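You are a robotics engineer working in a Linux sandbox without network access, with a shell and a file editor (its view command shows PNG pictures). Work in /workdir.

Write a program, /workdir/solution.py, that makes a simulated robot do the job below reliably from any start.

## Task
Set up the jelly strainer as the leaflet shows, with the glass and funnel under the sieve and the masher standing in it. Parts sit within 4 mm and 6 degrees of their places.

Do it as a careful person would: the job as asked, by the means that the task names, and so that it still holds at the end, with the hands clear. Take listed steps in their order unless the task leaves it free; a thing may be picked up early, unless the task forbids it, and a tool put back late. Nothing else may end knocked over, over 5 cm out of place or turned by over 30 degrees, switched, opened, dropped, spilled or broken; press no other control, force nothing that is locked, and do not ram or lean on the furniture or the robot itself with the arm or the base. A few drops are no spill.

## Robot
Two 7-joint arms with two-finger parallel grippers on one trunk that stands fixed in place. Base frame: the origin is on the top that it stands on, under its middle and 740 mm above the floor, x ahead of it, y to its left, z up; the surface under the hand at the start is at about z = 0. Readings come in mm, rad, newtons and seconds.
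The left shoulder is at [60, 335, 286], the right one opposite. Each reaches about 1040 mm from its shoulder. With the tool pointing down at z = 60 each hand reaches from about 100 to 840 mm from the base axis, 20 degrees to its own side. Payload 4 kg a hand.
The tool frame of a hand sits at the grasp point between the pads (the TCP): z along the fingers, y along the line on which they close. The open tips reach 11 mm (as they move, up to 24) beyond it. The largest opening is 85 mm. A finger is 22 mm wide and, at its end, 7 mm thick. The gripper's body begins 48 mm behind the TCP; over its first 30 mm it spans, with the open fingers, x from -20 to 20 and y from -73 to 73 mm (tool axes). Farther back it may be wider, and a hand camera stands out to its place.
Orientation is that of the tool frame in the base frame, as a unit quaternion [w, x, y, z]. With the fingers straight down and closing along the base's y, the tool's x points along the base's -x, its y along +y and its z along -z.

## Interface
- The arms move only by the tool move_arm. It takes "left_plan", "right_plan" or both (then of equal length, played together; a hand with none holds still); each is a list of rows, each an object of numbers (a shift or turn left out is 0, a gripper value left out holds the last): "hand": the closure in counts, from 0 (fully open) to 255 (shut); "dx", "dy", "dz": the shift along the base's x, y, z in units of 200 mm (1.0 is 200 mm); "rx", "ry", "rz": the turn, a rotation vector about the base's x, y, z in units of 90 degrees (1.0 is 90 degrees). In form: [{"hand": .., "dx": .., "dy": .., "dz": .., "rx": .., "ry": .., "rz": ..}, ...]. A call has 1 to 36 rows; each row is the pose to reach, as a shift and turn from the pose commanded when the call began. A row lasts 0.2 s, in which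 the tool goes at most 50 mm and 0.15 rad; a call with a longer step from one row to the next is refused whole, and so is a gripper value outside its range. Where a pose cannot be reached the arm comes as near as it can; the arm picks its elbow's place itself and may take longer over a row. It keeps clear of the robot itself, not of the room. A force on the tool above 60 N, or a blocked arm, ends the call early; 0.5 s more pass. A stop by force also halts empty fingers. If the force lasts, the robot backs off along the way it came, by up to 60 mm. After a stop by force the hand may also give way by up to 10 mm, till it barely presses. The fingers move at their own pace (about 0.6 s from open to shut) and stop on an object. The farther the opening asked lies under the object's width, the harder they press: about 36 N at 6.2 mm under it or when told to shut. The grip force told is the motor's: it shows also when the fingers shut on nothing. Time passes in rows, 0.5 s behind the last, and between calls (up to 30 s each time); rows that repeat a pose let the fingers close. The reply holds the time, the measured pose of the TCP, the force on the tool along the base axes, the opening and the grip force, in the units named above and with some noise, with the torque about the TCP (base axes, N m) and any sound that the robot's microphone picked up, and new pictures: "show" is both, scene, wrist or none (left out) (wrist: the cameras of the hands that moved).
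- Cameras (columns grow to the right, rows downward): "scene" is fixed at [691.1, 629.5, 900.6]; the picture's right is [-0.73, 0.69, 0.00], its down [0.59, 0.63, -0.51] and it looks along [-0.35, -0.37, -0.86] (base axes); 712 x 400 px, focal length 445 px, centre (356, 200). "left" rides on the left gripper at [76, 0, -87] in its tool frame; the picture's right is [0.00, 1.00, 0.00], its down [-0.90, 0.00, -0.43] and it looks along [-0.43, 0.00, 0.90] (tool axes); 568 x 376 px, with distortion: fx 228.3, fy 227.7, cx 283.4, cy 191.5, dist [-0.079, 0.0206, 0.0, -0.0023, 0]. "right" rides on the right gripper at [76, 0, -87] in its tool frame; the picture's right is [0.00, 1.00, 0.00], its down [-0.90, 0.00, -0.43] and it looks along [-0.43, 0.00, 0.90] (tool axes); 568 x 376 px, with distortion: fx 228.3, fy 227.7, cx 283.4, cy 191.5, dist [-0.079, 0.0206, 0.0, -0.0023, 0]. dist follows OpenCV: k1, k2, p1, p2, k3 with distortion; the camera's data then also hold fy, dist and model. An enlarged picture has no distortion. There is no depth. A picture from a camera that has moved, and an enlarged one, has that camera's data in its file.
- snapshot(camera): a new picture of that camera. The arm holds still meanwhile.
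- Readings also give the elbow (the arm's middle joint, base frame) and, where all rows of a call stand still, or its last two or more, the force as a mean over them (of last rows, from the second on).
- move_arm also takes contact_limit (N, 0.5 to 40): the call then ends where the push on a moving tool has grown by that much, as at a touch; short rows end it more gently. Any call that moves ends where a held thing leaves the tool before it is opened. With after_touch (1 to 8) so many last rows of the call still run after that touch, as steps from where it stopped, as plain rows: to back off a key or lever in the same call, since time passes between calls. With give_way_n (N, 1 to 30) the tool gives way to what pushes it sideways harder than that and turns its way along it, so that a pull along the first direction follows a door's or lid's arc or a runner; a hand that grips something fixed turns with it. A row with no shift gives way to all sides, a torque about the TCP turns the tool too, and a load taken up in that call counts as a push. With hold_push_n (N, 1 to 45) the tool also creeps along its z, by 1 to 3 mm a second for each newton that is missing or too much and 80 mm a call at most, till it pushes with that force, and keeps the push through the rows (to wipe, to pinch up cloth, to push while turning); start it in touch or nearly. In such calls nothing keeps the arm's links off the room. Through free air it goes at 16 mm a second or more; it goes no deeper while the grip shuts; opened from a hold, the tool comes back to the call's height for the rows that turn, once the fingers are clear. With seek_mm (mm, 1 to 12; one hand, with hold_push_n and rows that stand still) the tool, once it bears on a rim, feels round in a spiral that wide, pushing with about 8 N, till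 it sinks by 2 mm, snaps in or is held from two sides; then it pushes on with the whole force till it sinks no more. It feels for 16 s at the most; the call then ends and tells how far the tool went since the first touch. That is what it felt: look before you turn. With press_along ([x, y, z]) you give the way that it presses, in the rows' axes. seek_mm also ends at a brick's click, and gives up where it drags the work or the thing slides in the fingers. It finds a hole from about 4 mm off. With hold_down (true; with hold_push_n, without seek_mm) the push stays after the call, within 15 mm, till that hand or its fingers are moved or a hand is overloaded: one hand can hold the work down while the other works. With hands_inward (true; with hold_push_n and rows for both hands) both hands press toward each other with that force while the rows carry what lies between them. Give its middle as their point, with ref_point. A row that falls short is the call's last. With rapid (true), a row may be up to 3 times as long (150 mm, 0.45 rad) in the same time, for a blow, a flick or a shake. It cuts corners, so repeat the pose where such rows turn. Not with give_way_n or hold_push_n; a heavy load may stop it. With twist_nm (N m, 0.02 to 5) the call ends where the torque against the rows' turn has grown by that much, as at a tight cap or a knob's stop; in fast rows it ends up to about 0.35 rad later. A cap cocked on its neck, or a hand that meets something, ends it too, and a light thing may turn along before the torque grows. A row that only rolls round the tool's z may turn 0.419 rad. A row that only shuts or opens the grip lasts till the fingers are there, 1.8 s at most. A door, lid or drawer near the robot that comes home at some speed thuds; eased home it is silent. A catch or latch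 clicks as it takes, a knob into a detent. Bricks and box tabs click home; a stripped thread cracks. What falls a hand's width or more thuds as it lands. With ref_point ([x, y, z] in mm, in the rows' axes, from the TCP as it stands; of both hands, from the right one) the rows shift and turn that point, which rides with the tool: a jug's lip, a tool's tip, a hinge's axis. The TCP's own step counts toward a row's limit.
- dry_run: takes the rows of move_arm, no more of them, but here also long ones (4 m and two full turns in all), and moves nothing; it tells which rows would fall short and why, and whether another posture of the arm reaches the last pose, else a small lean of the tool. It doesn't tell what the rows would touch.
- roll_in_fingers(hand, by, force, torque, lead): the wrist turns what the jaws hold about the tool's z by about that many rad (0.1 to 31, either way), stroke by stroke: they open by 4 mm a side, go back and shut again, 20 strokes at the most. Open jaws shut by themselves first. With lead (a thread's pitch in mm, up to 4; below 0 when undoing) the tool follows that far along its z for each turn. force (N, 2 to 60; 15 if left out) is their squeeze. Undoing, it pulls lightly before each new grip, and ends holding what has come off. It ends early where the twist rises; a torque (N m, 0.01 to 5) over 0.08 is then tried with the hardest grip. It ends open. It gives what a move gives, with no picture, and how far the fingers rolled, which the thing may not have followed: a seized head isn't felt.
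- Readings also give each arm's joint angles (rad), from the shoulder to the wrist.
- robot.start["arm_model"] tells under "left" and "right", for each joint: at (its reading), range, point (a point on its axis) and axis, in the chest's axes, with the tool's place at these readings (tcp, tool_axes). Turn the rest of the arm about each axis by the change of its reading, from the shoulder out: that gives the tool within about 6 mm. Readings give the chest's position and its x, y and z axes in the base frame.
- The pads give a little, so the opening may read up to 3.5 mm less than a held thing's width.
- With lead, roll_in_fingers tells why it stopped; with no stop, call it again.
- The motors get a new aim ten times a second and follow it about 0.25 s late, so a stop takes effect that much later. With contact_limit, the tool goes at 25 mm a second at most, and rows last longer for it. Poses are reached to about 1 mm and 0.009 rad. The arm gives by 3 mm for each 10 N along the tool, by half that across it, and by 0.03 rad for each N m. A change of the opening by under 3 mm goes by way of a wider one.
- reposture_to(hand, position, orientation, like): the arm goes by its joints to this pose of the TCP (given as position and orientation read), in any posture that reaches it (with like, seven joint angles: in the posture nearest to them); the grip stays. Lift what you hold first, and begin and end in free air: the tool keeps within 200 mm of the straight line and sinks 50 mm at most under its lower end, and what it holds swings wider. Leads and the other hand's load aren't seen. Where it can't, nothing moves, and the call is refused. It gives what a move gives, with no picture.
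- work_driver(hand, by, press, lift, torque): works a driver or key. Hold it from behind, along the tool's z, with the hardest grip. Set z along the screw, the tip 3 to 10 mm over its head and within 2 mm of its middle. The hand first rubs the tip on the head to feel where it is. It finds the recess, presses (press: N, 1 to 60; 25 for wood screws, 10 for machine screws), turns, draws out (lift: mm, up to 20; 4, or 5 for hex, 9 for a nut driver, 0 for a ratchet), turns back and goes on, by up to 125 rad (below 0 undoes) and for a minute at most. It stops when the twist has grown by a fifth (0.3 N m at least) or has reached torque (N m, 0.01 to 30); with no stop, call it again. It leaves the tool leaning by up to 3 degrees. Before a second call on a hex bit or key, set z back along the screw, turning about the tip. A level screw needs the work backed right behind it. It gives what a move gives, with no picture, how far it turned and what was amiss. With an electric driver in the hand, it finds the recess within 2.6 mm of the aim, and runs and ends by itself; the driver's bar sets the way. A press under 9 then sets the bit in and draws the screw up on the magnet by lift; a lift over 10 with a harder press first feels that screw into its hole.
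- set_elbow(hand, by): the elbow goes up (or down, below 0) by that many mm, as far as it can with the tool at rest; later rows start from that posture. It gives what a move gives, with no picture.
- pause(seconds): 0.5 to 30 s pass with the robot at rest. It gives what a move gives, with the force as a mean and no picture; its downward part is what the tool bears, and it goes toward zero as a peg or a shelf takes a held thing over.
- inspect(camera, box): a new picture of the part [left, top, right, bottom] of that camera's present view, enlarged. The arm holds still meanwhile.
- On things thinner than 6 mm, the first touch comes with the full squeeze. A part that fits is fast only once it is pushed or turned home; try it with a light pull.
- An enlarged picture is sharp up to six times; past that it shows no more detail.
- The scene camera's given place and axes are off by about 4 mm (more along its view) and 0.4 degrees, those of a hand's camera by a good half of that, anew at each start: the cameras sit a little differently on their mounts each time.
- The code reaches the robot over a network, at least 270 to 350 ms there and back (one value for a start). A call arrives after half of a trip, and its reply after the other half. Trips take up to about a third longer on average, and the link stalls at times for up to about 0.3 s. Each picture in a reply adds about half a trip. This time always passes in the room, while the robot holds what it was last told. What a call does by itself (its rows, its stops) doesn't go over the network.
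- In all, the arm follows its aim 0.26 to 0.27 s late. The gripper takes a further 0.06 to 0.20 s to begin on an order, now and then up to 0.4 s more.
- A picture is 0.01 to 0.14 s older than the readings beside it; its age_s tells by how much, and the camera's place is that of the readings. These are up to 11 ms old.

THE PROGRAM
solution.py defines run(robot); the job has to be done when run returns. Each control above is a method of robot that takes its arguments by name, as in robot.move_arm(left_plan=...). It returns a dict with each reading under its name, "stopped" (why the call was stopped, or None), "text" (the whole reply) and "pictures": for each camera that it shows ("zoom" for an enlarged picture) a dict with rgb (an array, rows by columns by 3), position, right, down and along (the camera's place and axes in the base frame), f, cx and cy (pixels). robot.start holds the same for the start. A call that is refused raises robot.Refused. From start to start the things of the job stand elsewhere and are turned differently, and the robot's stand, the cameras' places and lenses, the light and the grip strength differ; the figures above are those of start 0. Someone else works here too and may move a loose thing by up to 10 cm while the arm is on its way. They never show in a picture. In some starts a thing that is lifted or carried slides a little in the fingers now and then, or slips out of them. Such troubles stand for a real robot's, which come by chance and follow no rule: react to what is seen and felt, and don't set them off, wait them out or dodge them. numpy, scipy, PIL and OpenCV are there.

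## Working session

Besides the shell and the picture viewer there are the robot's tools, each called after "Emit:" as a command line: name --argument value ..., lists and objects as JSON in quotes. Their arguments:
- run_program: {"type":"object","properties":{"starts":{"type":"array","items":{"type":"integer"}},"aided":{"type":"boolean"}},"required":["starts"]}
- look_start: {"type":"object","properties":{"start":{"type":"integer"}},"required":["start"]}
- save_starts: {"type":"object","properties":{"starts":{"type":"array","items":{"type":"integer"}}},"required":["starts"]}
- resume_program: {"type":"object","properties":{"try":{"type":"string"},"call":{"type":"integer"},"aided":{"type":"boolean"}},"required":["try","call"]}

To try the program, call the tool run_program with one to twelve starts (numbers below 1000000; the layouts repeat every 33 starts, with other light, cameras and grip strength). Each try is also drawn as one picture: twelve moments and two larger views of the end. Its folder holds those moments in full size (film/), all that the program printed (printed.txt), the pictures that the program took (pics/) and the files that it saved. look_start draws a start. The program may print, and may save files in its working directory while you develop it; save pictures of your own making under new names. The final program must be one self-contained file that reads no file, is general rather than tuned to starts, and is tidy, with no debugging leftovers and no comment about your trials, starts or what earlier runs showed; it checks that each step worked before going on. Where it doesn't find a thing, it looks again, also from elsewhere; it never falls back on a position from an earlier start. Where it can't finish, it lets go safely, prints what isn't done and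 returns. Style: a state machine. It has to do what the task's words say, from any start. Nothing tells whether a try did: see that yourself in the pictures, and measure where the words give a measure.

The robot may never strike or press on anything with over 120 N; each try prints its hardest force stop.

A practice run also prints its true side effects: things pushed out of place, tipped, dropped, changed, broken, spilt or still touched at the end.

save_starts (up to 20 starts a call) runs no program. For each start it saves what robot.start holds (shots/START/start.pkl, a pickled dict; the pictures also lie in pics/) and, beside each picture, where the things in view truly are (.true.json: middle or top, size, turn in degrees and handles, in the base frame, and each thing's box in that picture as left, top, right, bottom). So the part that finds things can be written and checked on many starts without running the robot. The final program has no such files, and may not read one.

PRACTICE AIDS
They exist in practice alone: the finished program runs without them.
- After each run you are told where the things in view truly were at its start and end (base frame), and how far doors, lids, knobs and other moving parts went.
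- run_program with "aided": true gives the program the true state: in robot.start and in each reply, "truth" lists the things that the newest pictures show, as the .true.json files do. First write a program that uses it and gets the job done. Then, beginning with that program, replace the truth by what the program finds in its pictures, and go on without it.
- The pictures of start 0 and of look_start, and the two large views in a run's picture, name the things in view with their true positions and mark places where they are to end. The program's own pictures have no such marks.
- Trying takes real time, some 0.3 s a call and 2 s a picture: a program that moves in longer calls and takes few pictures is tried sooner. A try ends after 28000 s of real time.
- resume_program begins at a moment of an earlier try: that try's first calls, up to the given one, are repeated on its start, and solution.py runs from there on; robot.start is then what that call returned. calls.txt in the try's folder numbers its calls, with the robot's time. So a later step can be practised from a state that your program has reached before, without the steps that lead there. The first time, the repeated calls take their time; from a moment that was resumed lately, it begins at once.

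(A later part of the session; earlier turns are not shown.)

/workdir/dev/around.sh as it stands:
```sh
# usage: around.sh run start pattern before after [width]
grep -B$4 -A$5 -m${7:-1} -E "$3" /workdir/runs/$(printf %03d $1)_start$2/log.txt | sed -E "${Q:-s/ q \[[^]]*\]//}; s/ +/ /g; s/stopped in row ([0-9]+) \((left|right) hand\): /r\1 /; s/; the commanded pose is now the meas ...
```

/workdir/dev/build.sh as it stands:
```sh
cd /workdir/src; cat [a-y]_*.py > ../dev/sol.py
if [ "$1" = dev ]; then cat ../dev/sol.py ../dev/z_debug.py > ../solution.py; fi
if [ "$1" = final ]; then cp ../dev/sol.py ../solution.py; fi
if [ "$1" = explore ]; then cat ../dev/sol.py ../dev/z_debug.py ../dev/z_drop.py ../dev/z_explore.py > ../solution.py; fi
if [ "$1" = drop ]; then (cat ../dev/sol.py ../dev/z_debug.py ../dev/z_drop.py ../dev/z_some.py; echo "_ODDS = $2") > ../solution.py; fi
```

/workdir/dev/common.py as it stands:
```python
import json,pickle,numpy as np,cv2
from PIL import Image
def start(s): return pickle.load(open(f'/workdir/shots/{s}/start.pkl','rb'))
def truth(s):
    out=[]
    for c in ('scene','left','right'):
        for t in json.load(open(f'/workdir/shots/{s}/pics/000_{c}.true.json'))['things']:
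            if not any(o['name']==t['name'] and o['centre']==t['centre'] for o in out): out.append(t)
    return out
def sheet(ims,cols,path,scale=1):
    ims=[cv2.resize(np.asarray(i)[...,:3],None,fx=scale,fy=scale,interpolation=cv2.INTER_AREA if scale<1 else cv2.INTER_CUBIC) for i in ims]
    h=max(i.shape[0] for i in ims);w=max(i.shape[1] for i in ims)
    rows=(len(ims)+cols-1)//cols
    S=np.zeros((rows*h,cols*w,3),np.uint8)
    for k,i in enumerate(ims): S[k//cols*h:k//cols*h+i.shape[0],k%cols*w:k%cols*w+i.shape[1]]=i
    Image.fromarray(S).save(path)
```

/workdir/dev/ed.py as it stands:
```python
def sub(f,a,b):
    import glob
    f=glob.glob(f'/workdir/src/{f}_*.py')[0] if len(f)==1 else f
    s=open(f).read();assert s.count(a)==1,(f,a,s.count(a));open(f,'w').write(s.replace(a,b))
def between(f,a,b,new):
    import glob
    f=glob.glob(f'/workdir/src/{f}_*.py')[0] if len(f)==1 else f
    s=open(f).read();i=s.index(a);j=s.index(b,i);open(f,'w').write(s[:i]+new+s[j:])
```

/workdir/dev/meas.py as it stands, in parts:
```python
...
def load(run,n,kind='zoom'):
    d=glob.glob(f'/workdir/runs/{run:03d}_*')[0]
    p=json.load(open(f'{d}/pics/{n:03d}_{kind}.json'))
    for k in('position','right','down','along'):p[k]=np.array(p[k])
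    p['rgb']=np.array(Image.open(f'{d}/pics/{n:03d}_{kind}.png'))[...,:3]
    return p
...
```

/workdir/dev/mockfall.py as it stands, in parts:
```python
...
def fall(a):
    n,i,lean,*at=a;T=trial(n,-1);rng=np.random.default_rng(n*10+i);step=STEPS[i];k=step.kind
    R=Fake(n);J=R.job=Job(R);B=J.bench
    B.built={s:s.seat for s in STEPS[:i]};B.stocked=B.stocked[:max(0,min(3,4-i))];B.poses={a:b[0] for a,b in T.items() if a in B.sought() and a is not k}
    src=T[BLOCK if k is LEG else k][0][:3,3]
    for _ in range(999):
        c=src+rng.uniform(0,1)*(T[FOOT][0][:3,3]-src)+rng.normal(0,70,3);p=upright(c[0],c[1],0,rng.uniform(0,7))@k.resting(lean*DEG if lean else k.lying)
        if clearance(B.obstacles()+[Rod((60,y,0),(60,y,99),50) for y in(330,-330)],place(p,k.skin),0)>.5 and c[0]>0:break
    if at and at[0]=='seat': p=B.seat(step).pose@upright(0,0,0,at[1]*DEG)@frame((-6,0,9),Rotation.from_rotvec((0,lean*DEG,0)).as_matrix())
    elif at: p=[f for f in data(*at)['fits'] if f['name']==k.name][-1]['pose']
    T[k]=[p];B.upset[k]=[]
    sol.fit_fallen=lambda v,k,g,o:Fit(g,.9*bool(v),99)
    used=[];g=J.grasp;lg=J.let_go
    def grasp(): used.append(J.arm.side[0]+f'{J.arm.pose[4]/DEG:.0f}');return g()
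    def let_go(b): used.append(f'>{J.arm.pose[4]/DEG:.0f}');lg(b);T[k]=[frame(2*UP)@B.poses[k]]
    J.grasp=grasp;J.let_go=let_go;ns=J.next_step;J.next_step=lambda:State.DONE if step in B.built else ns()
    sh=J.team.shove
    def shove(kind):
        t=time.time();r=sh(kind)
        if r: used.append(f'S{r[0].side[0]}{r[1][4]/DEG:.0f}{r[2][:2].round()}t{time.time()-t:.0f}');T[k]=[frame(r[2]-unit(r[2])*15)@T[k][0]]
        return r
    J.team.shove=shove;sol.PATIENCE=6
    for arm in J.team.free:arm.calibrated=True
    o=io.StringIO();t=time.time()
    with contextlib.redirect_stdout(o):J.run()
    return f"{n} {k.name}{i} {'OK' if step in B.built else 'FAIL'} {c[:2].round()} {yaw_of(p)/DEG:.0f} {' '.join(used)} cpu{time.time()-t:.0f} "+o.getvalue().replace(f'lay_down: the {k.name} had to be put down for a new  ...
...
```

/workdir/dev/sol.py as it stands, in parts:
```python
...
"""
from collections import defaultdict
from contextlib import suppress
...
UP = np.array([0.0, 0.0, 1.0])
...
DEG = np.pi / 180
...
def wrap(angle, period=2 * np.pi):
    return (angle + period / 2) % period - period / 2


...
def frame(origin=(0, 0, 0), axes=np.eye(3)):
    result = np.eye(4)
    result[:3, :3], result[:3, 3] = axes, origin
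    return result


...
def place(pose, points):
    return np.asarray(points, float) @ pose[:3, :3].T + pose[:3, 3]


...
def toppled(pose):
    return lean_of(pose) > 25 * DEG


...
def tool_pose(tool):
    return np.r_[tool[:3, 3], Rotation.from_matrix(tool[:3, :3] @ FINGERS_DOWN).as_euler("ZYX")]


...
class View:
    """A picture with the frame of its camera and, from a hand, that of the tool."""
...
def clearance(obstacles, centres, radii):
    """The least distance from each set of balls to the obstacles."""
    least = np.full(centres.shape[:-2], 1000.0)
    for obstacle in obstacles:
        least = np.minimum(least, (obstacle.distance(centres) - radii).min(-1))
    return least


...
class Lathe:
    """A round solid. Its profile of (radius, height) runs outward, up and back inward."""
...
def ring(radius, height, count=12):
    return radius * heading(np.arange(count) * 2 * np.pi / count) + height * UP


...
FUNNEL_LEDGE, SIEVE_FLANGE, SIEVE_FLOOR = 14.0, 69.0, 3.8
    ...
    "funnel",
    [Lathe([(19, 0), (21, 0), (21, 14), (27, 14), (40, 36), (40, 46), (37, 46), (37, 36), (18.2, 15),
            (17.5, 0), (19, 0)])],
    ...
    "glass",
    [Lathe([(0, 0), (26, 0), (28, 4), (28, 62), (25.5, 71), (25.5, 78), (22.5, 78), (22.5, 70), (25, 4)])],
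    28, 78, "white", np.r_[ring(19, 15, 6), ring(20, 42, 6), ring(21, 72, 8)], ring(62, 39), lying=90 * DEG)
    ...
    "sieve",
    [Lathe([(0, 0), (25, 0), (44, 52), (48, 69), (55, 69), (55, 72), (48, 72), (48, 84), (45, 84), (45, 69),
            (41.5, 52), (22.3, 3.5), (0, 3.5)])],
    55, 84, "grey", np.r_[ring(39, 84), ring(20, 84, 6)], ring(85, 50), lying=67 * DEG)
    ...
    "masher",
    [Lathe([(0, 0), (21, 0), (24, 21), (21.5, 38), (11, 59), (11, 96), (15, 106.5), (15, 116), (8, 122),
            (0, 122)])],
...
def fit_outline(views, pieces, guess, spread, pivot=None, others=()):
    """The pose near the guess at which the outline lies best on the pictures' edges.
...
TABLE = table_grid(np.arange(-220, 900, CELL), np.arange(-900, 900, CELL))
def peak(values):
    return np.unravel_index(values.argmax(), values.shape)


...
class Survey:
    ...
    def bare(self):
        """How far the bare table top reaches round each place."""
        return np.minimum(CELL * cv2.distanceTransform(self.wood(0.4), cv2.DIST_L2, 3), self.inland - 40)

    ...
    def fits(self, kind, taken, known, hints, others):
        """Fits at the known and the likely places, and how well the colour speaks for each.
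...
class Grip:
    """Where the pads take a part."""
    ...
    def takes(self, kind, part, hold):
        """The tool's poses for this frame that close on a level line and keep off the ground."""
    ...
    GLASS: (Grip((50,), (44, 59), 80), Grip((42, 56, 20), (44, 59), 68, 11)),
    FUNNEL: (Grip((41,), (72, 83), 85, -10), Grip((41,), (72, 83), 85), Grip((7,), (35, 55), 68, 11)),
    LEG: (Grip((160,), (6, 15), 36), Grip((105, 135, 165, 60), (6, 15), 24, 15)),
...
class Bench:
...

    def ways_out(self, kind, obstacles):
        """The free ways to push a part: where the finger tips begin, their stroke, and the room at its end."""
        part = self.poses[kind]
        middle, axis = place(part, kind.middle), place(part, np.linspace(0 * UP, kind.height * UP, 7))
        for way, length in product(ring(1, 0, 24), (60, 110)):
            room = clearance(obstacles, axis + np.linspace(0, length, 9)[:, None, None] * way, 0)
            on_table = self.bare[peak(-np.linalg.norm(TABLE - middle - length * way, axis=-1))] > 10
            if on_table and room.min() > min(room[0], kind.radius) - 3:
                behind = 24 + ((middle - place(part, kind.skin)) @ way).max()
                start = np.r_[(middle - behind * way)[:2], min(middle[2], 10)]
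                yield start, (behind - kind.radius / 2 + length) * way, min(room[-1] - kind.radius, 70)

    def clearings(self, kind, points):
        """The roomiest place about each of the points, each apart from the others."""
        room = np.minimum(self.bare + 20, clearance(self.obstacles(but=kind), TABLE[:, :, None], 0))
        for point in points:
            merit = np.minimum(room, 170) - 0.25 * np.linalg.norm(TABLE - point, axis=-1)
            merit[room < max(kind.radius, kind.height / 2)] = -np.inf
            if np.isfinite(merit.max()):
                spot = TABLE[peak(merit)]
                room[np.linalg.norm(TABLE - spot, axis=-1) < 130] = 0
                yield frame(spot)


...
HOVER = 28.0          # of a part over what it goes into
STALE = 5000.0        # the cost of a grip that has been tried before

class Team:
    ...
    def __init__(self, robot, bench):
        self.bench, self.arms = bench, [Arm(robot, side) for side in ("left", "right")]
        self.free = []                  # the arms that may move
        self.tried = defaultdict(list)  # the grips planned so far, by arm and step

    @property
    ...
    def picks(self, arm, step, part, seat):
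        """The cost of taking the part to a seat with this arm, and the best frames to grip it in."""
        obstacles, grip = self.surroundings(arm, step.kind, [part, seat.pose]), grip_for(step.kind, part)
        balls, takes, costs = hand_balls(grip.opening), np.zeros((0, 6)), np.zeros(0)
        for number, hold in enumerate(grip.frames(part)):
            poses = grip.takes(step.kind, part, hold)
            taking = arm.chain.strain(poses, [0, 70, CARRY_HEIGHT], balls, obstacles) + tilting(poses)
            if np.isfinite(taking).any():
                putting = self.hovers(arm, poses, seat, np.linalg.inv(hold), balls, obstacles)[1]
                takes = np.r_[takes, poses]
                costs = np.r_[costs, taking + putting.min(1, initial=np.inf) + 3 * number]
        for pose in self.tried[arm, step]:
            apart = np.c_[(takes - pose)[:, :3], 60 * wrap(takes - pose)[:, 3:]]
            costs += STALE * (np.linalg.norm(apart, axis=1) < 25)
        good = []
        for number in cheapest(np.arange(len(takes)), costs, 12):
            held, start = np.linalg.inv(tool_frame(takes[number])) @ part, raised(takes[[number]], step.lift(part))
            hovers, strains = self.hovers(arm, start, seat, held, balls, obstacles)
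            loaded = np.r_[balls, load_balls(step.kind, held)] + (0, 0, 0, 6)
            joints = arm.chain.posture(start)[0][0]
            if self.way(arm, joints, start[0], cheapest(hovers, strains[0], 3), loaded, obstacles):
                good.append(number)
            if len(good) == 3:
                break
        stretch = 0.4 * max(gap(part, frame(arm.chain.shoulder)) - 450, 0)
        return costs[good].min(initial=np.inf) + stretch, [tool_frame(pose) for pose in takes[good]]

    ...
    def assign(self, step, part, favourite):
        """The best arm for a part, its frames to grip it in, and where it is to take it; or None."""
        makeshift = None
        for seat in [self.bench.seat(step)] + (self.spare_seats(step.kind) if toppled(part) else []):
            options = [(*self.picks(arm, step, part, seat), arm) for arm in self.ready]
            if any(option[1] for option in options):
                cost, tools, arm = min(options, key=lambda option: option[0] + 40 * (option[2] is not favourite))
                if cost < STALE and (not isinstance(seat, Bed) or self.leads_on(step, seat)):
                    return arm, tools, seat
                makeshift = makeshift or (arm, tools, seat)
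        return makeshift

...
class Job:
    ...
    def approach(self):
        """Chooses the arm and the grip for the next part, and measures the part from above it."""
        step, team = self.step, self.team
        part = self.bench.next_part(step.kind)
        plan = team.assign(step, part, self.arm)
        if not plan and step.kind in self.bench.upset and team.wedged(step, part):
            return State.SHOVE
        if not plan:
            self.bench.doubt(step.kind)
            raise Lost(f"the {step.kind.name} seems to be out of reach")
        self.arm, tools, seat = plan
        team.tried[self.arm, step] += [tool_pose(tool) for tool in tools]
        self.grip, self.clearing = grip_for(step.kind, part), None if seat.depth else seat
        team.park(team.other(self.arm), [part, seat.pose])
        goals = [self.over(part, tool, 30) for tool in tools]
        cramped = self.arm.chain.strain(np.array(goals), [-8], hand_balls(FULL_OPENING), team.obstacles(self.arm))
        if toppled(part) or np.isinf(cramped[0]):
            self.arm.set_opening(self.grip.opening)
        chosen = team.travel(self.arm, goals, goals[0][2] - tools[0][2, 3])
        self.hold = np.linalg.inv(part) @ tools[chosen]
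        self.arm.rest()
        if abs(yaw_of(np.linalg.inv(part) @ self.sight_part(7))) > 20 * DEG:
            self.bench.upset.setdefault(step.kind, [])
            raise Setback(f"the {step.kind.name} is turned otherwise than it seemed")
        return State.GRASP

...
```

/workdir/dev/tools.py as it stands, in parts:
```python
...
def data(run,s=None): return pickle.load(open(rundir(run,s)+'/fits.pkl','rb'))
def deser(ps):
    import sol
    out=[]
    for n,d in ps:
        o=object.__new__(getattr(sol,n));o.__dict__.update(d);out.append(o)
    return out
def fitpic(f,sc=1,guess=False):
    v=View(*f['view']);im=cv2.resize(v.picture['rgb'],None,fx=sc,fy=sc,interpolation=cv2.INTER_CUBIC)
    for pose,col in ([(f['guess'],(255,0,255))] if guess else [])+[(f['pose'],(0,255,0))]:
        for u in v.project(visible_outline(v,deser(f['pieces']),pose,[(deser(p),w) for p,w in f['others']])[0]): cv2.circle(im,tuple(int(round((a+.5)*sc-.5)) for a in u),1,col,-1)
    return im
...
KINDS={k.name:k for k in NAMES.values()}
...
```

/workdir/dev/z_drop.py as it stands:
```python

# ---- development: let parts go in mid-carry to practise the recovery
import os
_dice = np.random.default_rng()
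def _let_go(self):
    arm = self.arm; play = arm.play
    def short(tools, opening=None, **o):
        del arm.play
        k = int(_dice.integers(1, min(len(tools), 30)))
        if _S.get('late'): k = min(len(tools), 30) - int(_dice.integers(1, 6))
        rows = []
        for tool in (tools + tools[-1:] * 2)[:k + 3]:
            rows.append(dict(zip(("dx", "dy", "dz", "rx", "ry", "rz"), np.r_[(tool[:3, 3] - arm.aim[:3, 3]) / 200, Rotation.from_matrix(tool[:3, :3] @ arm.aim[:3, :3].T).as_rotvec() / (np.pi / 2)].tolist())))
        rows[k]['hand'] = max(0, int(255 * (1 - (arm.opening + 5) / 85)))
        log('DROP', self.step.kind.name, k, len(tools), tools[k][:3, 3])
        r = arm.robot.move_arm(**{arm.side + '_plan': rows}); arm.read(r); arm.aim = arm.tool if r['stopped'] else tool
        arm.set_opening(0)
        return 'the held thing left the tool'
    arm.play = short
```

```bash
cd /workdir/dev; sh around.sh 42 6 "fit 32 " 3 9 130; sh around.sh 42 6 "fit 38 " 0 5 130; sh around.sh 42 6 "fit 53 " 0 7 130; python - <<'E'
from tools import *
F=data(42,6)['fits']
for i in (32,38,44,53,59):
    v=View(*F[i]['view']);print(tool_pose(v.tool)[:3],tool_pose(v.tool)[3:]/DEG)
ims=[cv2.resize(fitpic(F[i]),(420,330)) for i in (28,29,31,32,49,50)]
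Image.fromarray(np.vstack([np.hstack(ims[:3]),np.hstack(ims[3:])])).save('/workdir/v/a.png')
E
```

```text
[126 326] GRASP funnel 
[127 328] move l 2 [498.5 214.3 68.8] F [-0.6 0.8 -1.2] w 67.9 0.0 
[128 330] move l 6 cl4 [498.4 214.2 46.4] F [0.1 -0.1 -0.1] w 67.9 0.0 
[129 330] fit 32 funnel m0.59 n361 [494.3 220.63 46.21] d [0.06 0.15 0. ] [-0. 0. -0.26] lean 179.6 E[ 0.1 -1.3 0.2] 180
[130 332] move l 2 [500.1 213.2 50.5] F [1.2 -1.1 8.0] w 54.6 43.6 
[131 334] move l 4 [498.2 214.5 66.5] F [0.0 -0.2 0.0] w 54.6 43.0 
[131 334] CARRY funnel 
[132 338] move l 36 [519.1 188.8 200.2] F [0.7 -0.4 -0.1] w 0.3 33.4 r17 the held thing left the tool {'heard': 'thud'}
[132 338] SETBACK r17 the held thing left the tool
[132 338] RECOVER funnel 
[133 340] move l 2 [519.2 189.1 199.8] F [-0.8 -0.2 -0.6] w 68.0 0.1 
[134 342] move l 6 [519.0 189.3 280.4] F [-1.2 0.2 -1.0] w 68.0 0.0 
[135 344] move l 2 [519.1 189.2 280.0] F [0.1 0.5 0.9] w 84.7 0.1 
[165 426] fit 38 funnel m0.55 n361 [553.05 183.42 45.66] d [0.03 0.18 0. ] [ 0. 0. -0.01] lean 179.7 E[ 0. -0.5 -0.3] 180
[166 428] move l 2 cl6 [547.2 189.5 46.4] F [0.4 -0.6 0.8] w 68.2 0.0 
[167 429] move l 2 cl6 [547.4 189.0 47.1] F [0.0 -1.3 0.6] w 68.2 0.0 
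[168 431] move l 2 [548.0 189.3 51.9] F [-2.5 1.1 9.6] w 52.0 40.4 
[169 433] move l 4 [548.5 189.1 65.6] F [0.5 0.0 -0.4] w 0.1 35.5 r4 the held thing left the tool 
[169 433] SETBACK the fingers 0 mm apart do not hold the funnel
[267 706] fit 53 funnel m0.51 n251 [595.09 135.87 46.24] d [0.1 2.16 0. ] [-0. 0. -0.1] lean 179.6 E[-1.8 2. 0.2] 180
[268 708] move l 2 cl6 [588.9 140.2 47.1] F [0.0 -0.9 0.2] w 67.8 0.0 
[269 710] move l 2 [591.8 139.6 55.8] F [-2.1 0.8 13.1] w 37.4 43.1 
[270 712] move l 4 [589.3 140.1 68.0] F [-0.5 0.0 -1.2] w 36.0 36.1 
[270 712] CARRY funnel 
[271 715] move l 27 [538.8 242.8 265.3] F [0.4 0.2 0.7] w 0.0 35.2 r10 the held thing left the tool 
[271 715] SETBACK r10 the held thing left the tool
[271 715] RECOVER funnel 
[498.37 212.3   46.59] [125.63 -45.45   0.72]
[547.22 189.36  45.78] [-47.48 -44.7    0.2 ]
[569.35 169.63  47.05] [-52.3  -44.79  -0.31]
[588.95 139.71  46.62] [-39.52 -45.02   0.53]
[647.8  162.16  44.4 ] [155.54  55.39   0.49]
```

View /workdir/v/a.png

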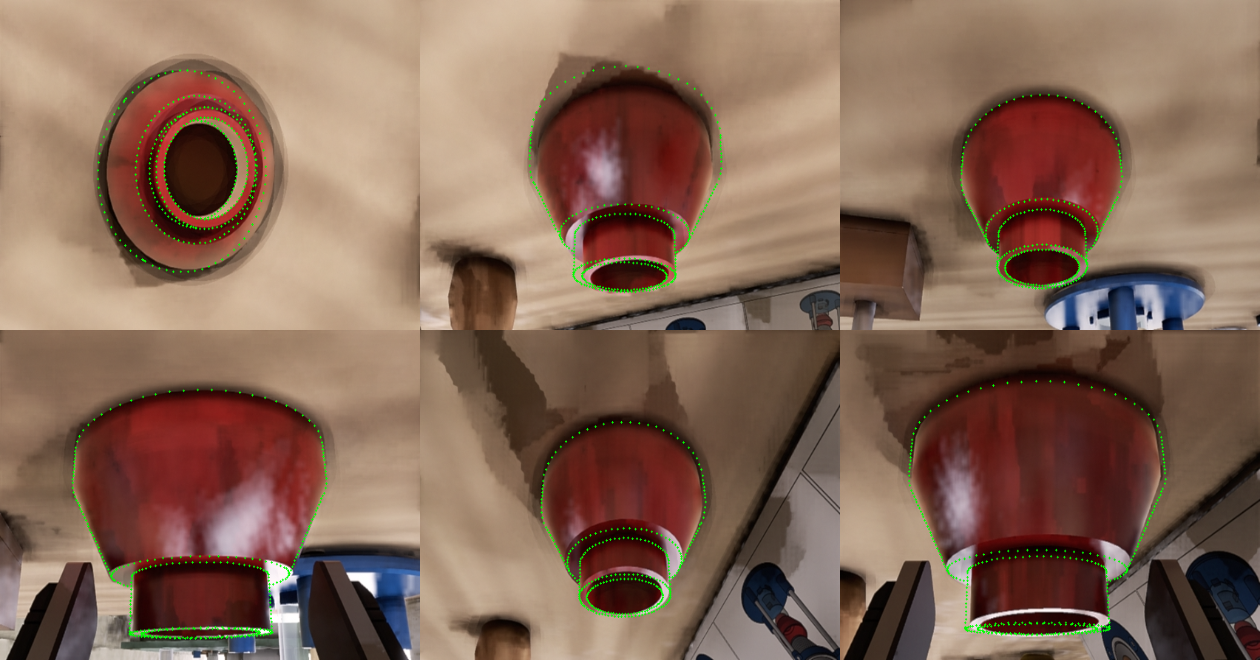

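```bash
cd /workdir/dev; export OMP_NUM_THREADS=1; sh around.sh 42 12 "fit 49 " 0 6 130;  sh around.sh 42 6 "fit 59 " 0 6 130; python - <<'E'
from tools import *
F=data(42,6)['fits'];G=data(42,12)['fits']
fs=[F[i] for i in (31,32,37,38,43,44,53)]+[G[i] for i in (42,43,49,56)]
def prof(p): 
    r0,r1,ri,zl,rl,z0=p
    return [Lathe([((r0+ri)/2,z0),(r0,z0),(r1,zl),(rl,zl),(40,36),(40,46),(37,46),(37,36),(18.2,15),(ri,z0),((r0+ri)/2,z0)])]
def score(p): return np.mean([fit_outline([View(*f['view'])],prof(p),f['pose'],(.7,.7,.7,.01,.01,0)).match for f in fs])
p=np.array([21,21,17.5,14,27,0.]);b=score(p);print(b)
for rnd,st in enumerate((1,.5)):
    for i in range(6):
        for s in(-st,st):
            while True:
                q=p.copy();q[i]+=s;c=score(q)
                if c>b+.002:p,b=q,c
                else:break
    print(p,b)
E
```

```text
[320 844] fit 49 funnel m0.62 n218 [238.01 200.51 57.35] d [-0.49 -0.48 0. ] [ 0. -0. 1.01] lean 156.0 E[-0.9 0.1 -0.7] 156
[321 846] move r 2 cl6 [245.2 197.3 59.8] F [0.3 -0.2 -0.1] w 68.0 0.0 
[322 848] move r 2 cl6 [245.4 195.6 59.4] F [-0.7 -0.1 0.1] w 68.0 0.0 
[323 850] move r 2 [245.4 196.7 63.3] F [0.2 -0.6 7.4] w 53.9 41.6 
[324 852] move r 4 [246.8 195.9 88.7] F [0.0 0.1 -0.9] w 53.9 41.2 
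[324 852] CARRY funnel 
[325 860] move r 36 [403.0 -70.1 367.2] F [-0.7 -0.4 -0.7] w 53.9 42.1 
[305 812] fit 59 funnel m0.43 n325 [657.54 159.4 46.26] d [-0.13 0.09 0. ] [ 0. -0. -0.01] lean 179.6 E[-1.6 0.4 0.3] 180
[306 813] move l 2 cl6 [649.9 163.2 45.2] F [-0.1 0.6 0.6] w 68.2 0.0 
[307 816] move l 2 [650.3 162.7 50.1] F [-2.4 0.3 7.9] w 53.1 42.6 
[308 817] move l 4 [650.0 163.1 62.4] F [-1.6 -0.1 8.3] w 35.8 43.5 r4 the held thing left the tool 
[308 817] CARRY funnel 
[309 824] move l 33 [458.2 470.5 300.5] F [0.4 0.0 -0.7] w 0.0 24.8 r27 the held thing left the tool {'heard': 'thud'}
[309 824] SETBACK r27 the held thing left the tool
0.6123938142215269
[20.  21.  17.5 14.  28.   0. ] 0.717982956218476
[20.5 20.5 17.  14.  28.   0. ] 0.7795800222920651
```

```bash
cd /workdir/dev; export OMP_NUM_THREADS=1; cat > prof2.py <<'E'
from tools import *
import sys
k=KINDS[sys.argv[1]];fs={0:[],1:[]}
for d in sorted(glob.glob('/workdir/runs/0[34]*/fits.pkl'))[::-1]:
    n={0:0,1:0}
    for f in pickle.load(open(d,'rb'))['fits']:
        t=int(toppled(f['pose']))
        if f['name']==k.name and f['match']>.45 and f['truth'] and n[t]<3 and len(fs[t])<18 and any(x['name'].endswith(k.name) and np.linalg.norm(x['centre']-place(f['pose'],k.middle))<3 for x in f['truth']): fs[t].append(f);n[t]+=1
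    if min(map(len,fs.values()))>=18:break
print({a:len(b) for a,b in fs.items()})
def scores(P): return [np.mean([fit_outline([View(*f['view'])],[Lathe(P)],f['pose'],(.5,.5,0,0,0,0),frame(f['pose'][:3,3]),[(deser(p),w) for p,w in f['others']][:0]).match for f in g]) for g in fs.values()]
P=np.array(eval(sys.argv[2]),float) if sys.argv[2]!='-' else np.c_[k.pieces[0].r,k.pieces[0].z]
print('now',scores(np.c_[k.pieces[0].r,k.pieces[0].z]));b=scores(P);print(b)
for rows,c in eval(sys.argv[3]):
    for s in(-.5,.5):
        while True:
            Q=P.copy();Q[rows,c]+=s*(1+c);n=scores(Q)
            if sum(n)>sum(b)+.004:P,b=Q,n
            else:break
print(P.tolist(),b)
E
timeout 550 python prof2.py funnel "[(19,0),(20.5,0),(20.5,14),(28,14),(40,36),(40,46),(37,46),(37,36),(18.2,15),(17,0),(19,0)]" "[([1,2],0),([3],0),([4,5],0),([4],1),([6,7],0),([8],0),([8],1),([9],0)]"
```

```text
{0: 18, 1: 18}
now [np.float64(0.7018752653354644), np.float64(0.6575097790471047)]
[np.float64(0.7077155769865802), np.float64(0.7651004750529129)]
[[19.0, 0.0], [20.5, 0.0], [20.5, 14.0], [28.0, 14.0], [40.0, 36.0], [40.0, 46.0], [37.0, 46.0], [37.0, 36.0], [18.2, 15.0], [17.5, 0.0], [19.0, 0.0]] [np.float64(0.7478269742454978), np.float64(0.7814435719265331)]
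```

```bash
cd /workdir/dev; export OMP_NUM_THREADS=1; timeout 190 python prof2.py glass - "[([1],0),([2,3],0),([2],1),([3],1),([4,5],0),([4],1),([6,7],0),([8],0),([8],1)]"; timeout 190 python prof2.py masher - "[([1],0),([2],0),([2],1),([3],0),([3],1),([4,5],0),([4],1),([5],1),([6,7],0),([6],1),([7],1),([8],0)]"; timeout 190 python prof2.py sieve - "[([1],0),([2],0),([2],1),([3],0),([4,5],0),([6,7],0),([8,9],0),([10],0),([11],0),([11,12],1)]"
```

```text
{0: 18, 1: 18}
now [np.float64(0.5812346221827205), np.float64(0.6386061046011431)]
[np.float64(0.5812346221827205), np.float64(0.6386061046011431)]
[[0.0, 0.0], [25.5, 0.0], [28.0, 4.0], [28.0, 61.0], [25.5, 70.0], [25.5, 78.0], [22.5, 78.0], [22.5, 70.0], [25.0, 4.0]] [np.float64(0.5816638634404874), np.float64(0.6854342356614923)]
{0: 18, 1: 18}
now [np.float64(0.7485791308684071), np.float64(0.729246505188668)]
[np.float64(0.7485791308684071), np.float64(0.729246505188668)]
[[0.0, 0.0], [20.5, 0.0], [24.0, 21.0], [21.5, 38.0], [11.0, 58.0], [11.0, 97.0], [15.0, 106.5], [15.0, 116.0], [8.0, 122.0], [0.0, 122.0]] [np.float64(0.7513094711533223), np.float64(0.7466841699763369)]
{0: 18, 1: 7}
now [np.float64(0.702477163143907), np.float64(0.5957026050195244)]
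[np.float64(0.702477163143907), np.float64(0.5957026050195244)]
[[0.0, 0.0], [25.0, 0.0], [46.0, 52.0], [48.0, 69.0], [55.0, 69.0], [55.0, 72.0], [48.0, 72.0], [48.0, 84.0], [45.0, 84.0], [45.0, 69.0], [41.5, 52.0], [22.3, 4.5], [0.0, 4.5]] [np.float64(0.7065204116736716), np.float64(0.6728491892504296)]
```

```bash
cd /workdir/dev; export OMP_NUM_THREADS=1; timeout 290 python prof2.py sieve "[(0,0),(25,0),(48,57),(48,69),(55,69),(55,72),(48,72),(48,84),(45,84),(45,57),(22.3,4),(0,4)]" "[([1],0),([2],1),([9],1),([10],0),([10,11],1)]";  timeout 290 python prof2.py sieve "[(0,0),(25,0),(46,52),(48,69),(55,69),(55,72),(48,72),(48,84),(45,84),(45,69),(43,52),(22.3,4),(0,4)]" "[([1],0),([2],1),([2],0),([10],1),([10],0),([11],0)]"
```

```text
{0: 18, 1: 7}
now [np.float64(0.702477163143907), np.float64(0.5957026050195244)]
[np.float64(0.7080696706602936), np.float64(0.6606766152767891)]
[[0.0, 0.0], [25.0, 0.0], [48.0, 57.0], [48.0, 69.0], [55.0, 69.0], [55.0, 72.0], [48.0, 72.0], [48.0, 84.0], [45.0, 84.0], [45.0, 57.0], [22.3, 4.0], [0.0, 4.0]] [np.float64(0.7080696706602936), np.float64(0.6606766152767891)]
{0: 18, 1: 7}
now [np.float64(0.702477163143907), np.float64(0.5957026050195244)]
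[np.float64(0.7080696706602936), np.float64(0.6722716940326805)]
[[0.0, 0.0], [25.0, 0.0], [46.0, 52.0], [48.0, 69.0], [55.0, 69.0], [55.0, 72.0], [48.0, 72.0], [48.0, 84.0], [45.0, 84.0], [45.0, 69.0], [43.0, 52.0], [22.3, 4.0], [0.0, 4.0]] [np.float64(0.7080696706602936), np.float64(0.6722716940326805)]
```

```bash
cd /workdir/dev; export OMP_NUM_THREADS=1; python - <<'E'
from ed import *
sub('d','[(19, 0), (21, 0), (21, 14), (27, 14), (40, 36)','[(19, 0), (20.5, 0), (20.5, 14), (28, 14), (40, 36)')
sub('d','[(0, 0), (26, 0), (28, 4), (28, 62), (25.5, 71), (25.5, 78)','[(0, 0), (25.5, 0), (28, 4), (28, 61), (25.5, 70), (25.5, 78)')
sub('d','(25, 0), (44, 52), (48, 69)','(25, 0), (46, 52), (48, 69)')
sub('d','(41.5, 52), (22.3, 3.5), (0, 3.5)]','(43, 52), (22.3, SIEVE_FLOOR), (0, SIEVE_FLOOR)]')
sub('d','[(0, 0), (21, 0), (24, 21), (21.5, 38), (11, 59), (11, 96),','[(0, 0), (20.5, 0), (24, 21), (21.5, 38), (11, 58), (11, 97),')
sub('g','Grip((7,), (35, 55), 68, 11)','Grip((-3,), (33, 58), 64, 11)')
between('g','    def ways_out(','    def clearings(','''    def ways_out(self, kind, obstacles):
        """The free ways to push a part or one of its ends: where the tips begin, their stroke, and the room gained."""
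        part = self.poses[kind]
        axis = place(part, np.linspace(0 * UP, kind.height * UP, 7))
        pushes = [(axis, 60), (axis, 110)] + [(axis[:3], 50), (axis[-3:], 50)] * (kind.height > 4 * kind.radius)
        for (pushed, length), way in product(pushes, ring(1, 0, 24)):
            middle = pushed.mean(0)
            room = clearance(obstacles, pushed + np.linspace(0, length, 9)[:, None, None] * way, 0)
            on_table = self.bare[peak(-np.linalg.norm(TABLE - middle - length * way, axis=-1))] > 10
            whole, across = pushed is axis, toppled(part) and abs(way @ part[:3, 2]) < 0.5
            if on_table and (whole or across) and room.min() > min(room[0], kind.radius) - 3:
                offsets = middle - place(part, kind.skin)
                behind = 24 + (offsets @ way)[abs(offsets @ np.cross(UP, way)) < 30].max()
                start = np.r_[(middle - behind * way)[:2], min(middle[2], 10)]
                yield start, (behind - kind.radius / 2 + length) * way, min(room[-1] - kind.radius, 70 * whole)

''')
# tried grips
sub('h','STALE = 5000.0        # the cost of a grip that has been tried before','STALE = 2500.0        # what a grip costs more for each time that it has been tried')
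sub('h','''        for pose in self.tried[arm, step]:
            apart = np.c_[(takes - pose)[:, :3], 60 * wrap(takes - pose)[:, 3:]]
            costs += STALE * (np.linalg.norm(apart, axis=1) < 25)
''','''        for poses in self.tried[arm, step]:
            apart = takes[:, None] - poses
            apart[..., 3:] = 60 * wrap(apart[..., 3:])
            costs += STALE * (np.linalg.norm(apart, axis=-1) < 25).any(1)
''')
sub('h','if cost < STALE and','if cost < 2 * STALE and')
sub('h','''        self.free = []                  # the arms that may move
        self.tried = defaultdict(list)  # the grips planned so far, by arm and step
''','''        self.free = []                                     # the arms that may move
        self.tried = defaultdict(lambda: deque(maxlen=4))  # the grips planned lately, by arm and step
''')
sub('a','from collections import defaultdict','from collections import defaultdict, deque')
sub('i','team.tried[self.arm, step] += [tool_pose(tool) for tool in tools]','team.tried[self.arm, step].append([tool_pose(tool) for tool in tools])')
sub('/workdir/dev/mockfall.py',"[f for f in data(*at)['fits'] if f['name']==k.name][-1]['pose']","[f for f in data(*at)['fits'] if f['name']==k.name and f['match']>.5][-1]['pose']")
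E
sh build.sh; python mockfall.py "[(9,7,0,42,9),(5,3,0,40,5)]"; grep -n "SURVEY" ../runs/042_start6/log.txt | head -3;  grep -n "SURVEY" ../runs/042_start9/log.txt | head -3; grep -n "SURVEY" ../runs/040_start5/log.txt | head -5; python mkresume.py 42 6 1
```

```text
9 masher7 OK [329.  10.] 105 Sl0[75. 44.]t2 l-5 >4 r-38 >56 r0 >0 cpu38 shove: the masher had to be pushed to where it can be gripped; 
5 leg3 FAIL [433. 319.] -140  cpu90 shove: the leg is out of reach; shove: the leg is out of reach; shove: the leg is out of r
1:[0 0] SURVEY glass cpu 0
85:[70 167] SURVEY funnel cpu 16
113:[99 249] SURVEY funnel cpu 43
1:[0 0] SURVEY glass cpu 0
194:[160 321] SURVEY hoop cpu 28
296:[245 506] SURVEY masher cpu 62
1:[0 0] SURVEY glass cpu 0
65:[54 129] SURVEY glass cpu 11
111:[100 236] SURVEY glass cpu 36
199:[179 399] SURVEY leg cpu 65
272:[245 543] SURVEY leg cpu 95
```

Emit:
resume_program --try "042_start6" --call 70 --aided true

```text
start 6: the program ran to its end; ended at 363 s after 83 calls; force stops 0; side effects: none; picture: runs/043_start6/film.png
truly, at the start (base frame, mm): strainer foot middle [309.0, 323.0, 24.0], turned -10.0 degrees; strainer leg middle [645.0, 386.0, 107.0], turned -157.0 degrees; strainer leg middle [599.0, 367.0, 107.0], turned -157.0 degrees; strainer leg middle [553.0, 347.0, 107.0], turned -157.0 degrees; jelly glass middle [599.0, 134.0, 39.0], turned 7.0 degrees; jam funnel middle [503.0, 195.0, 23.0], turned 6.0 degrees; sieve hoop middle [111.0, 165.0, 8.0], turned -128.0 degrees; cone sieve middle [332.0, -12.0, 42.0], turned 34.0 degrees; wooden masher middle [428.0, 96.0, 61.0], turned -124.0 degrees; leaflet middle [702.0, -6.0, 133.0], turned -130.0 degrees; windfall quince middle [338.0, -303.0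, 42.0], turned -135.0 degrees; leg block middle [599.0, 367.0, 19.0], turned -157.0 degrees; windfall quince middle [219.0, -305.0, 42.0], turned -35.0 degrees
truly, at the end (base frame, mm): strainer foot middle [309.0, 323.0, 24.0], turned -10.0 degrees; jelly glass middle [308.0, 323.0, 52.0], turned 7.0 degrees; jam funnel middle [308.0, 323.0, 100.0], turned 175.0 degrees; sieve hoop middle [111.0, 165.0, 8.0], turned -128.0 degrees; cone sieve middle [332.0, -12.0, 42.0], turned 34.0 degrees; wooden masher middle [428.0, 96.0, 61.0], turned -124.0 degrees; leg block middle [599.0, 367.0, 19.0], turned -157.0 degrees; windfall quince middle [338.0, -303.0, 42.0], turned -135.0 degrees; windfall quince middle [219.0, -305.0, 42.0], turned -35.0 degrees; windfall quince middle [295.0, -405.0, 37.0], turned -85.0 degrees
lay_down: the funnel had to be put down for a new grip
```

```bash
cd /workdir/dev; sh around.sh 43 6 "GRASP" 5 22 135; grep -c . ../runs/043_start6/log.txt; python mkresume.py 42 9 7
```

```text
[20 214] fit 0 funnel m0.74 n723 [493. 221.12 46.08] d [ 0.75 -5.15 2.23] [ 6.55 0.58 -0.02] lean 179.8 E[-1.1 -0.9 0.1] 180
[20 214] APPROACH funnel 
[21 223] move l 2 [441.2 261.6 175.9] F [0.5 -0.9 0.6] w 63.8 0.1 
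[22 229] move l 22 [490.5 229.6 93.6] F [-0.1 0.1 0.1] w 63.8 0.2 
[24 230] fit 1 funnel m0.70 n356 [492.94 222.55 46.08] d [-0.06 1.43 0. ] [-0. 0. -0.1] lean 179.8 E[-1.1 0.5 0.1] 180
[24 230] GRASP funnel 
[25 232] move l 2 [490.0 230.6 69.3] F [-0.6 0.5 -1.0] w 63.8 0.1 
[26 234] move l 4 cl4 [490.8 230.9 55.7] F [1.2 -0.6 -0.2] w 63.8 0.0 
[27 234] fit 2 funnel m0.62 n347 [492.93 222.76 46.08] d [-0.01 0.21 0. ] [ 0. -0. -0.01] lean 179.8 E[-1.1 0.8 0.1] 180
[28 236] move l 2 cl6 [489.7 231.3 55.0] F [0.8 0.2 0.5] w 63.8 0.0 
[29 238] move l 2 [489.7 231.5 55.1] F [0.8 0.1 -0.1] w 40.9 43.5 
[30 239] move l 4 [489.4 231.2 75.2] F [-0.2 0.1 0.1] w 40.9 43.3 
[30 239] CARRY funnel 
[31 245] move l 24 [551.2 141.7 66.8] F [0.8 -0.4 -1.0] w 40.9 43.2 
[32 247] LAY_DOWN funnel 
[33 247] fit 3 funnel m0.69 n263 [552.26 151.1 58.84] d [-0.22 -1.25 -0.92] [-0.82 0.08 0.04] lean 78.8 E[ 0.3 -1.5 -0.7] 79
[34 250] move l 6 cl5 [551.0 142.9 43.0] F [0.3 0.6 -1.2] w 40.9 43.0 
[35 252] move l 3 cl10 [551.3 143.2 39.4] F [-0.2 -0.2 1.7] w 40.9 42.9 
[36 254] move l 2 [551.4 143.0 38.1] F [-0.4 -0.8 -0.2] w 64.8 0.1 
[37 256] move l 6 [547.0 111.2 117.6] F [0.5 0.3 -0.3] w 64.8 0.0 
[38 258] move l 2 [546.9 111.2 117.1] F [0.4 -0.1 0.1] w 85.1 0.1 
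[38 258] SETBACK the funnel had to be put down for a new grip
[38 258] RECOVER funnel 
[39 259] move l 2 [546.9 111.3 117.1] F [-0.4 -0.6 0.6] w 85.1 0.2 
[40 261] move l 6 [546.5 111.7 197.8] F [1.0 0.0 0.3] w 85.1 0.0 
[41 262] move l 2 [546.4 111.8 197.3] F [0.2 -0.9 -0.3] w 85.1 0.0 
[41 262] SURVEY funnel 
[42 268] move l 23 [451.0 279.9 400.0] F [0.9 0.1 -0.7] w 85.1 0.1 
81
```

Emit:
resume_program --try "042_start9" --call 245 --aided true

```text
start 9: the program ran to its end; ended at 1021 s after 166 calls; force stops 0; side effects: none; picture: runs/044_start9/film.png
truly, at the start (base frame, mm): strainer foot middle [229.0, 105.0, 24.0], turned -85.0 degrees; strainer leg middle [330.0, 352.0, 107.0], turned -103.0 degrees; strainer leg middle [319.0, 303.0, 107.0], turned -103.0 degrees; strainer leg middle [307.0, 255.0, 107.0], turned -103.0 degrees; jelly glass middle [458.0, 85.0, 39.0], turned 163.0 degrees; jam funnel middle [160.0, 411.0, 23.0], turned 166.0 degrees; sieve hoop middle [148.0, -140.0, 8.0], turned 12.0 degrees; cone sieve middle [293.0, -317.0, 42.0], turned 127.0 degrees; wooden masher middle [287.0, -94.0, 61.0], turned 118.0 degrees; leg block middle [319.0, 304.0, 19.0], turned -103.0 degrees; leaflet middle [651.0, 117.0, 133.0], turned -96.0 degrees
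truly, at the end (base frame, mm): strainer foot middle [229.0, 105.0, 24.0], turned -85.0 degrees; strainer leg middle [199.0, 42.0, 112.0], turned -99.0 degrees; strainer leg middle [188.0, 163.0, 112.0], turned -88.0 degrees; strainer leg middle [298.0, 112.0, 112.0], turned -133.0 degrees; jelly glass middle [228.0, 106.0, 52.0], turned 160.0 degrees; jam funnel middle [228.0, 108.0, 100.0], turned 176.0 degrees; sieve hoop middle [242.0, 106.0, 199.0], turned -85.0 degrees; cone sieve middle [230.0, 106.0, 180.0], turned 128.0 degrees; wooden masher middle [231.0, 107.0, 203.0], turned 9.0 degrees; leg block middle [319.0, 304.0, 19.0], turned -103.0 degrees
shove: the masher had to be pushed to where it can be gripped
shove: the masher had to be pushed to where it can be gripped
shove: the masher had to be pushed to where it can be gripped
```

```bash
cd /workdir/dev; export OMP_NUM_THREADS=1; python story.py 44 | sed -E 's/AUD[0-9]+f? m[.0-9]+ l[0-9\/]+ e[0-9?]+ d[0-9]+; //g' | cut -c1-700; python mock.py 0 3 17 21; python - <<'E'
from ed import *
sub('/workdir/dev/z_drop.py',"if _S.get('late'):","if _dice.uniform() < _S.get('late', 0):")
E
sh build.sh drop "[.3,.3,.2,.2,.2,.5,.6,.4]"; echo "_S['late'] = .7" >> ../solution.py
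```

```text
== 044_start9
<27 SHO: masher had to be pushed to where it can be gripped> EXA13 m.83 l82/82 e1 @371,56,20; <68 SHO: masher had to be pushed to where it can be gripped> EXA26 m.84 l87/87 e1 @370,140,21; <110 SHO: masher had to be pushed to where it can be gripped> EXA39 m.77 l94/94 e1 @379,96,24; APP40 m.68 l94/94 e1 d1; GRA41 m.64 l94/94 e1 d0; INS42 m.73 l0/0 e1 d2; INS43f m.57 l0/0 e2 d2; CHE44 m.80 l0/0 e1 d1; 
3/0 r-12 r-12 r r12 r12 r r r t283 e3 cpu13 sl0.08 
17/0 l l l l l r l l t348 e7 cpu17 sl0.14 
21/0 l r l l l-12 l r r t351 e6 cpu21 sl0.07 
```

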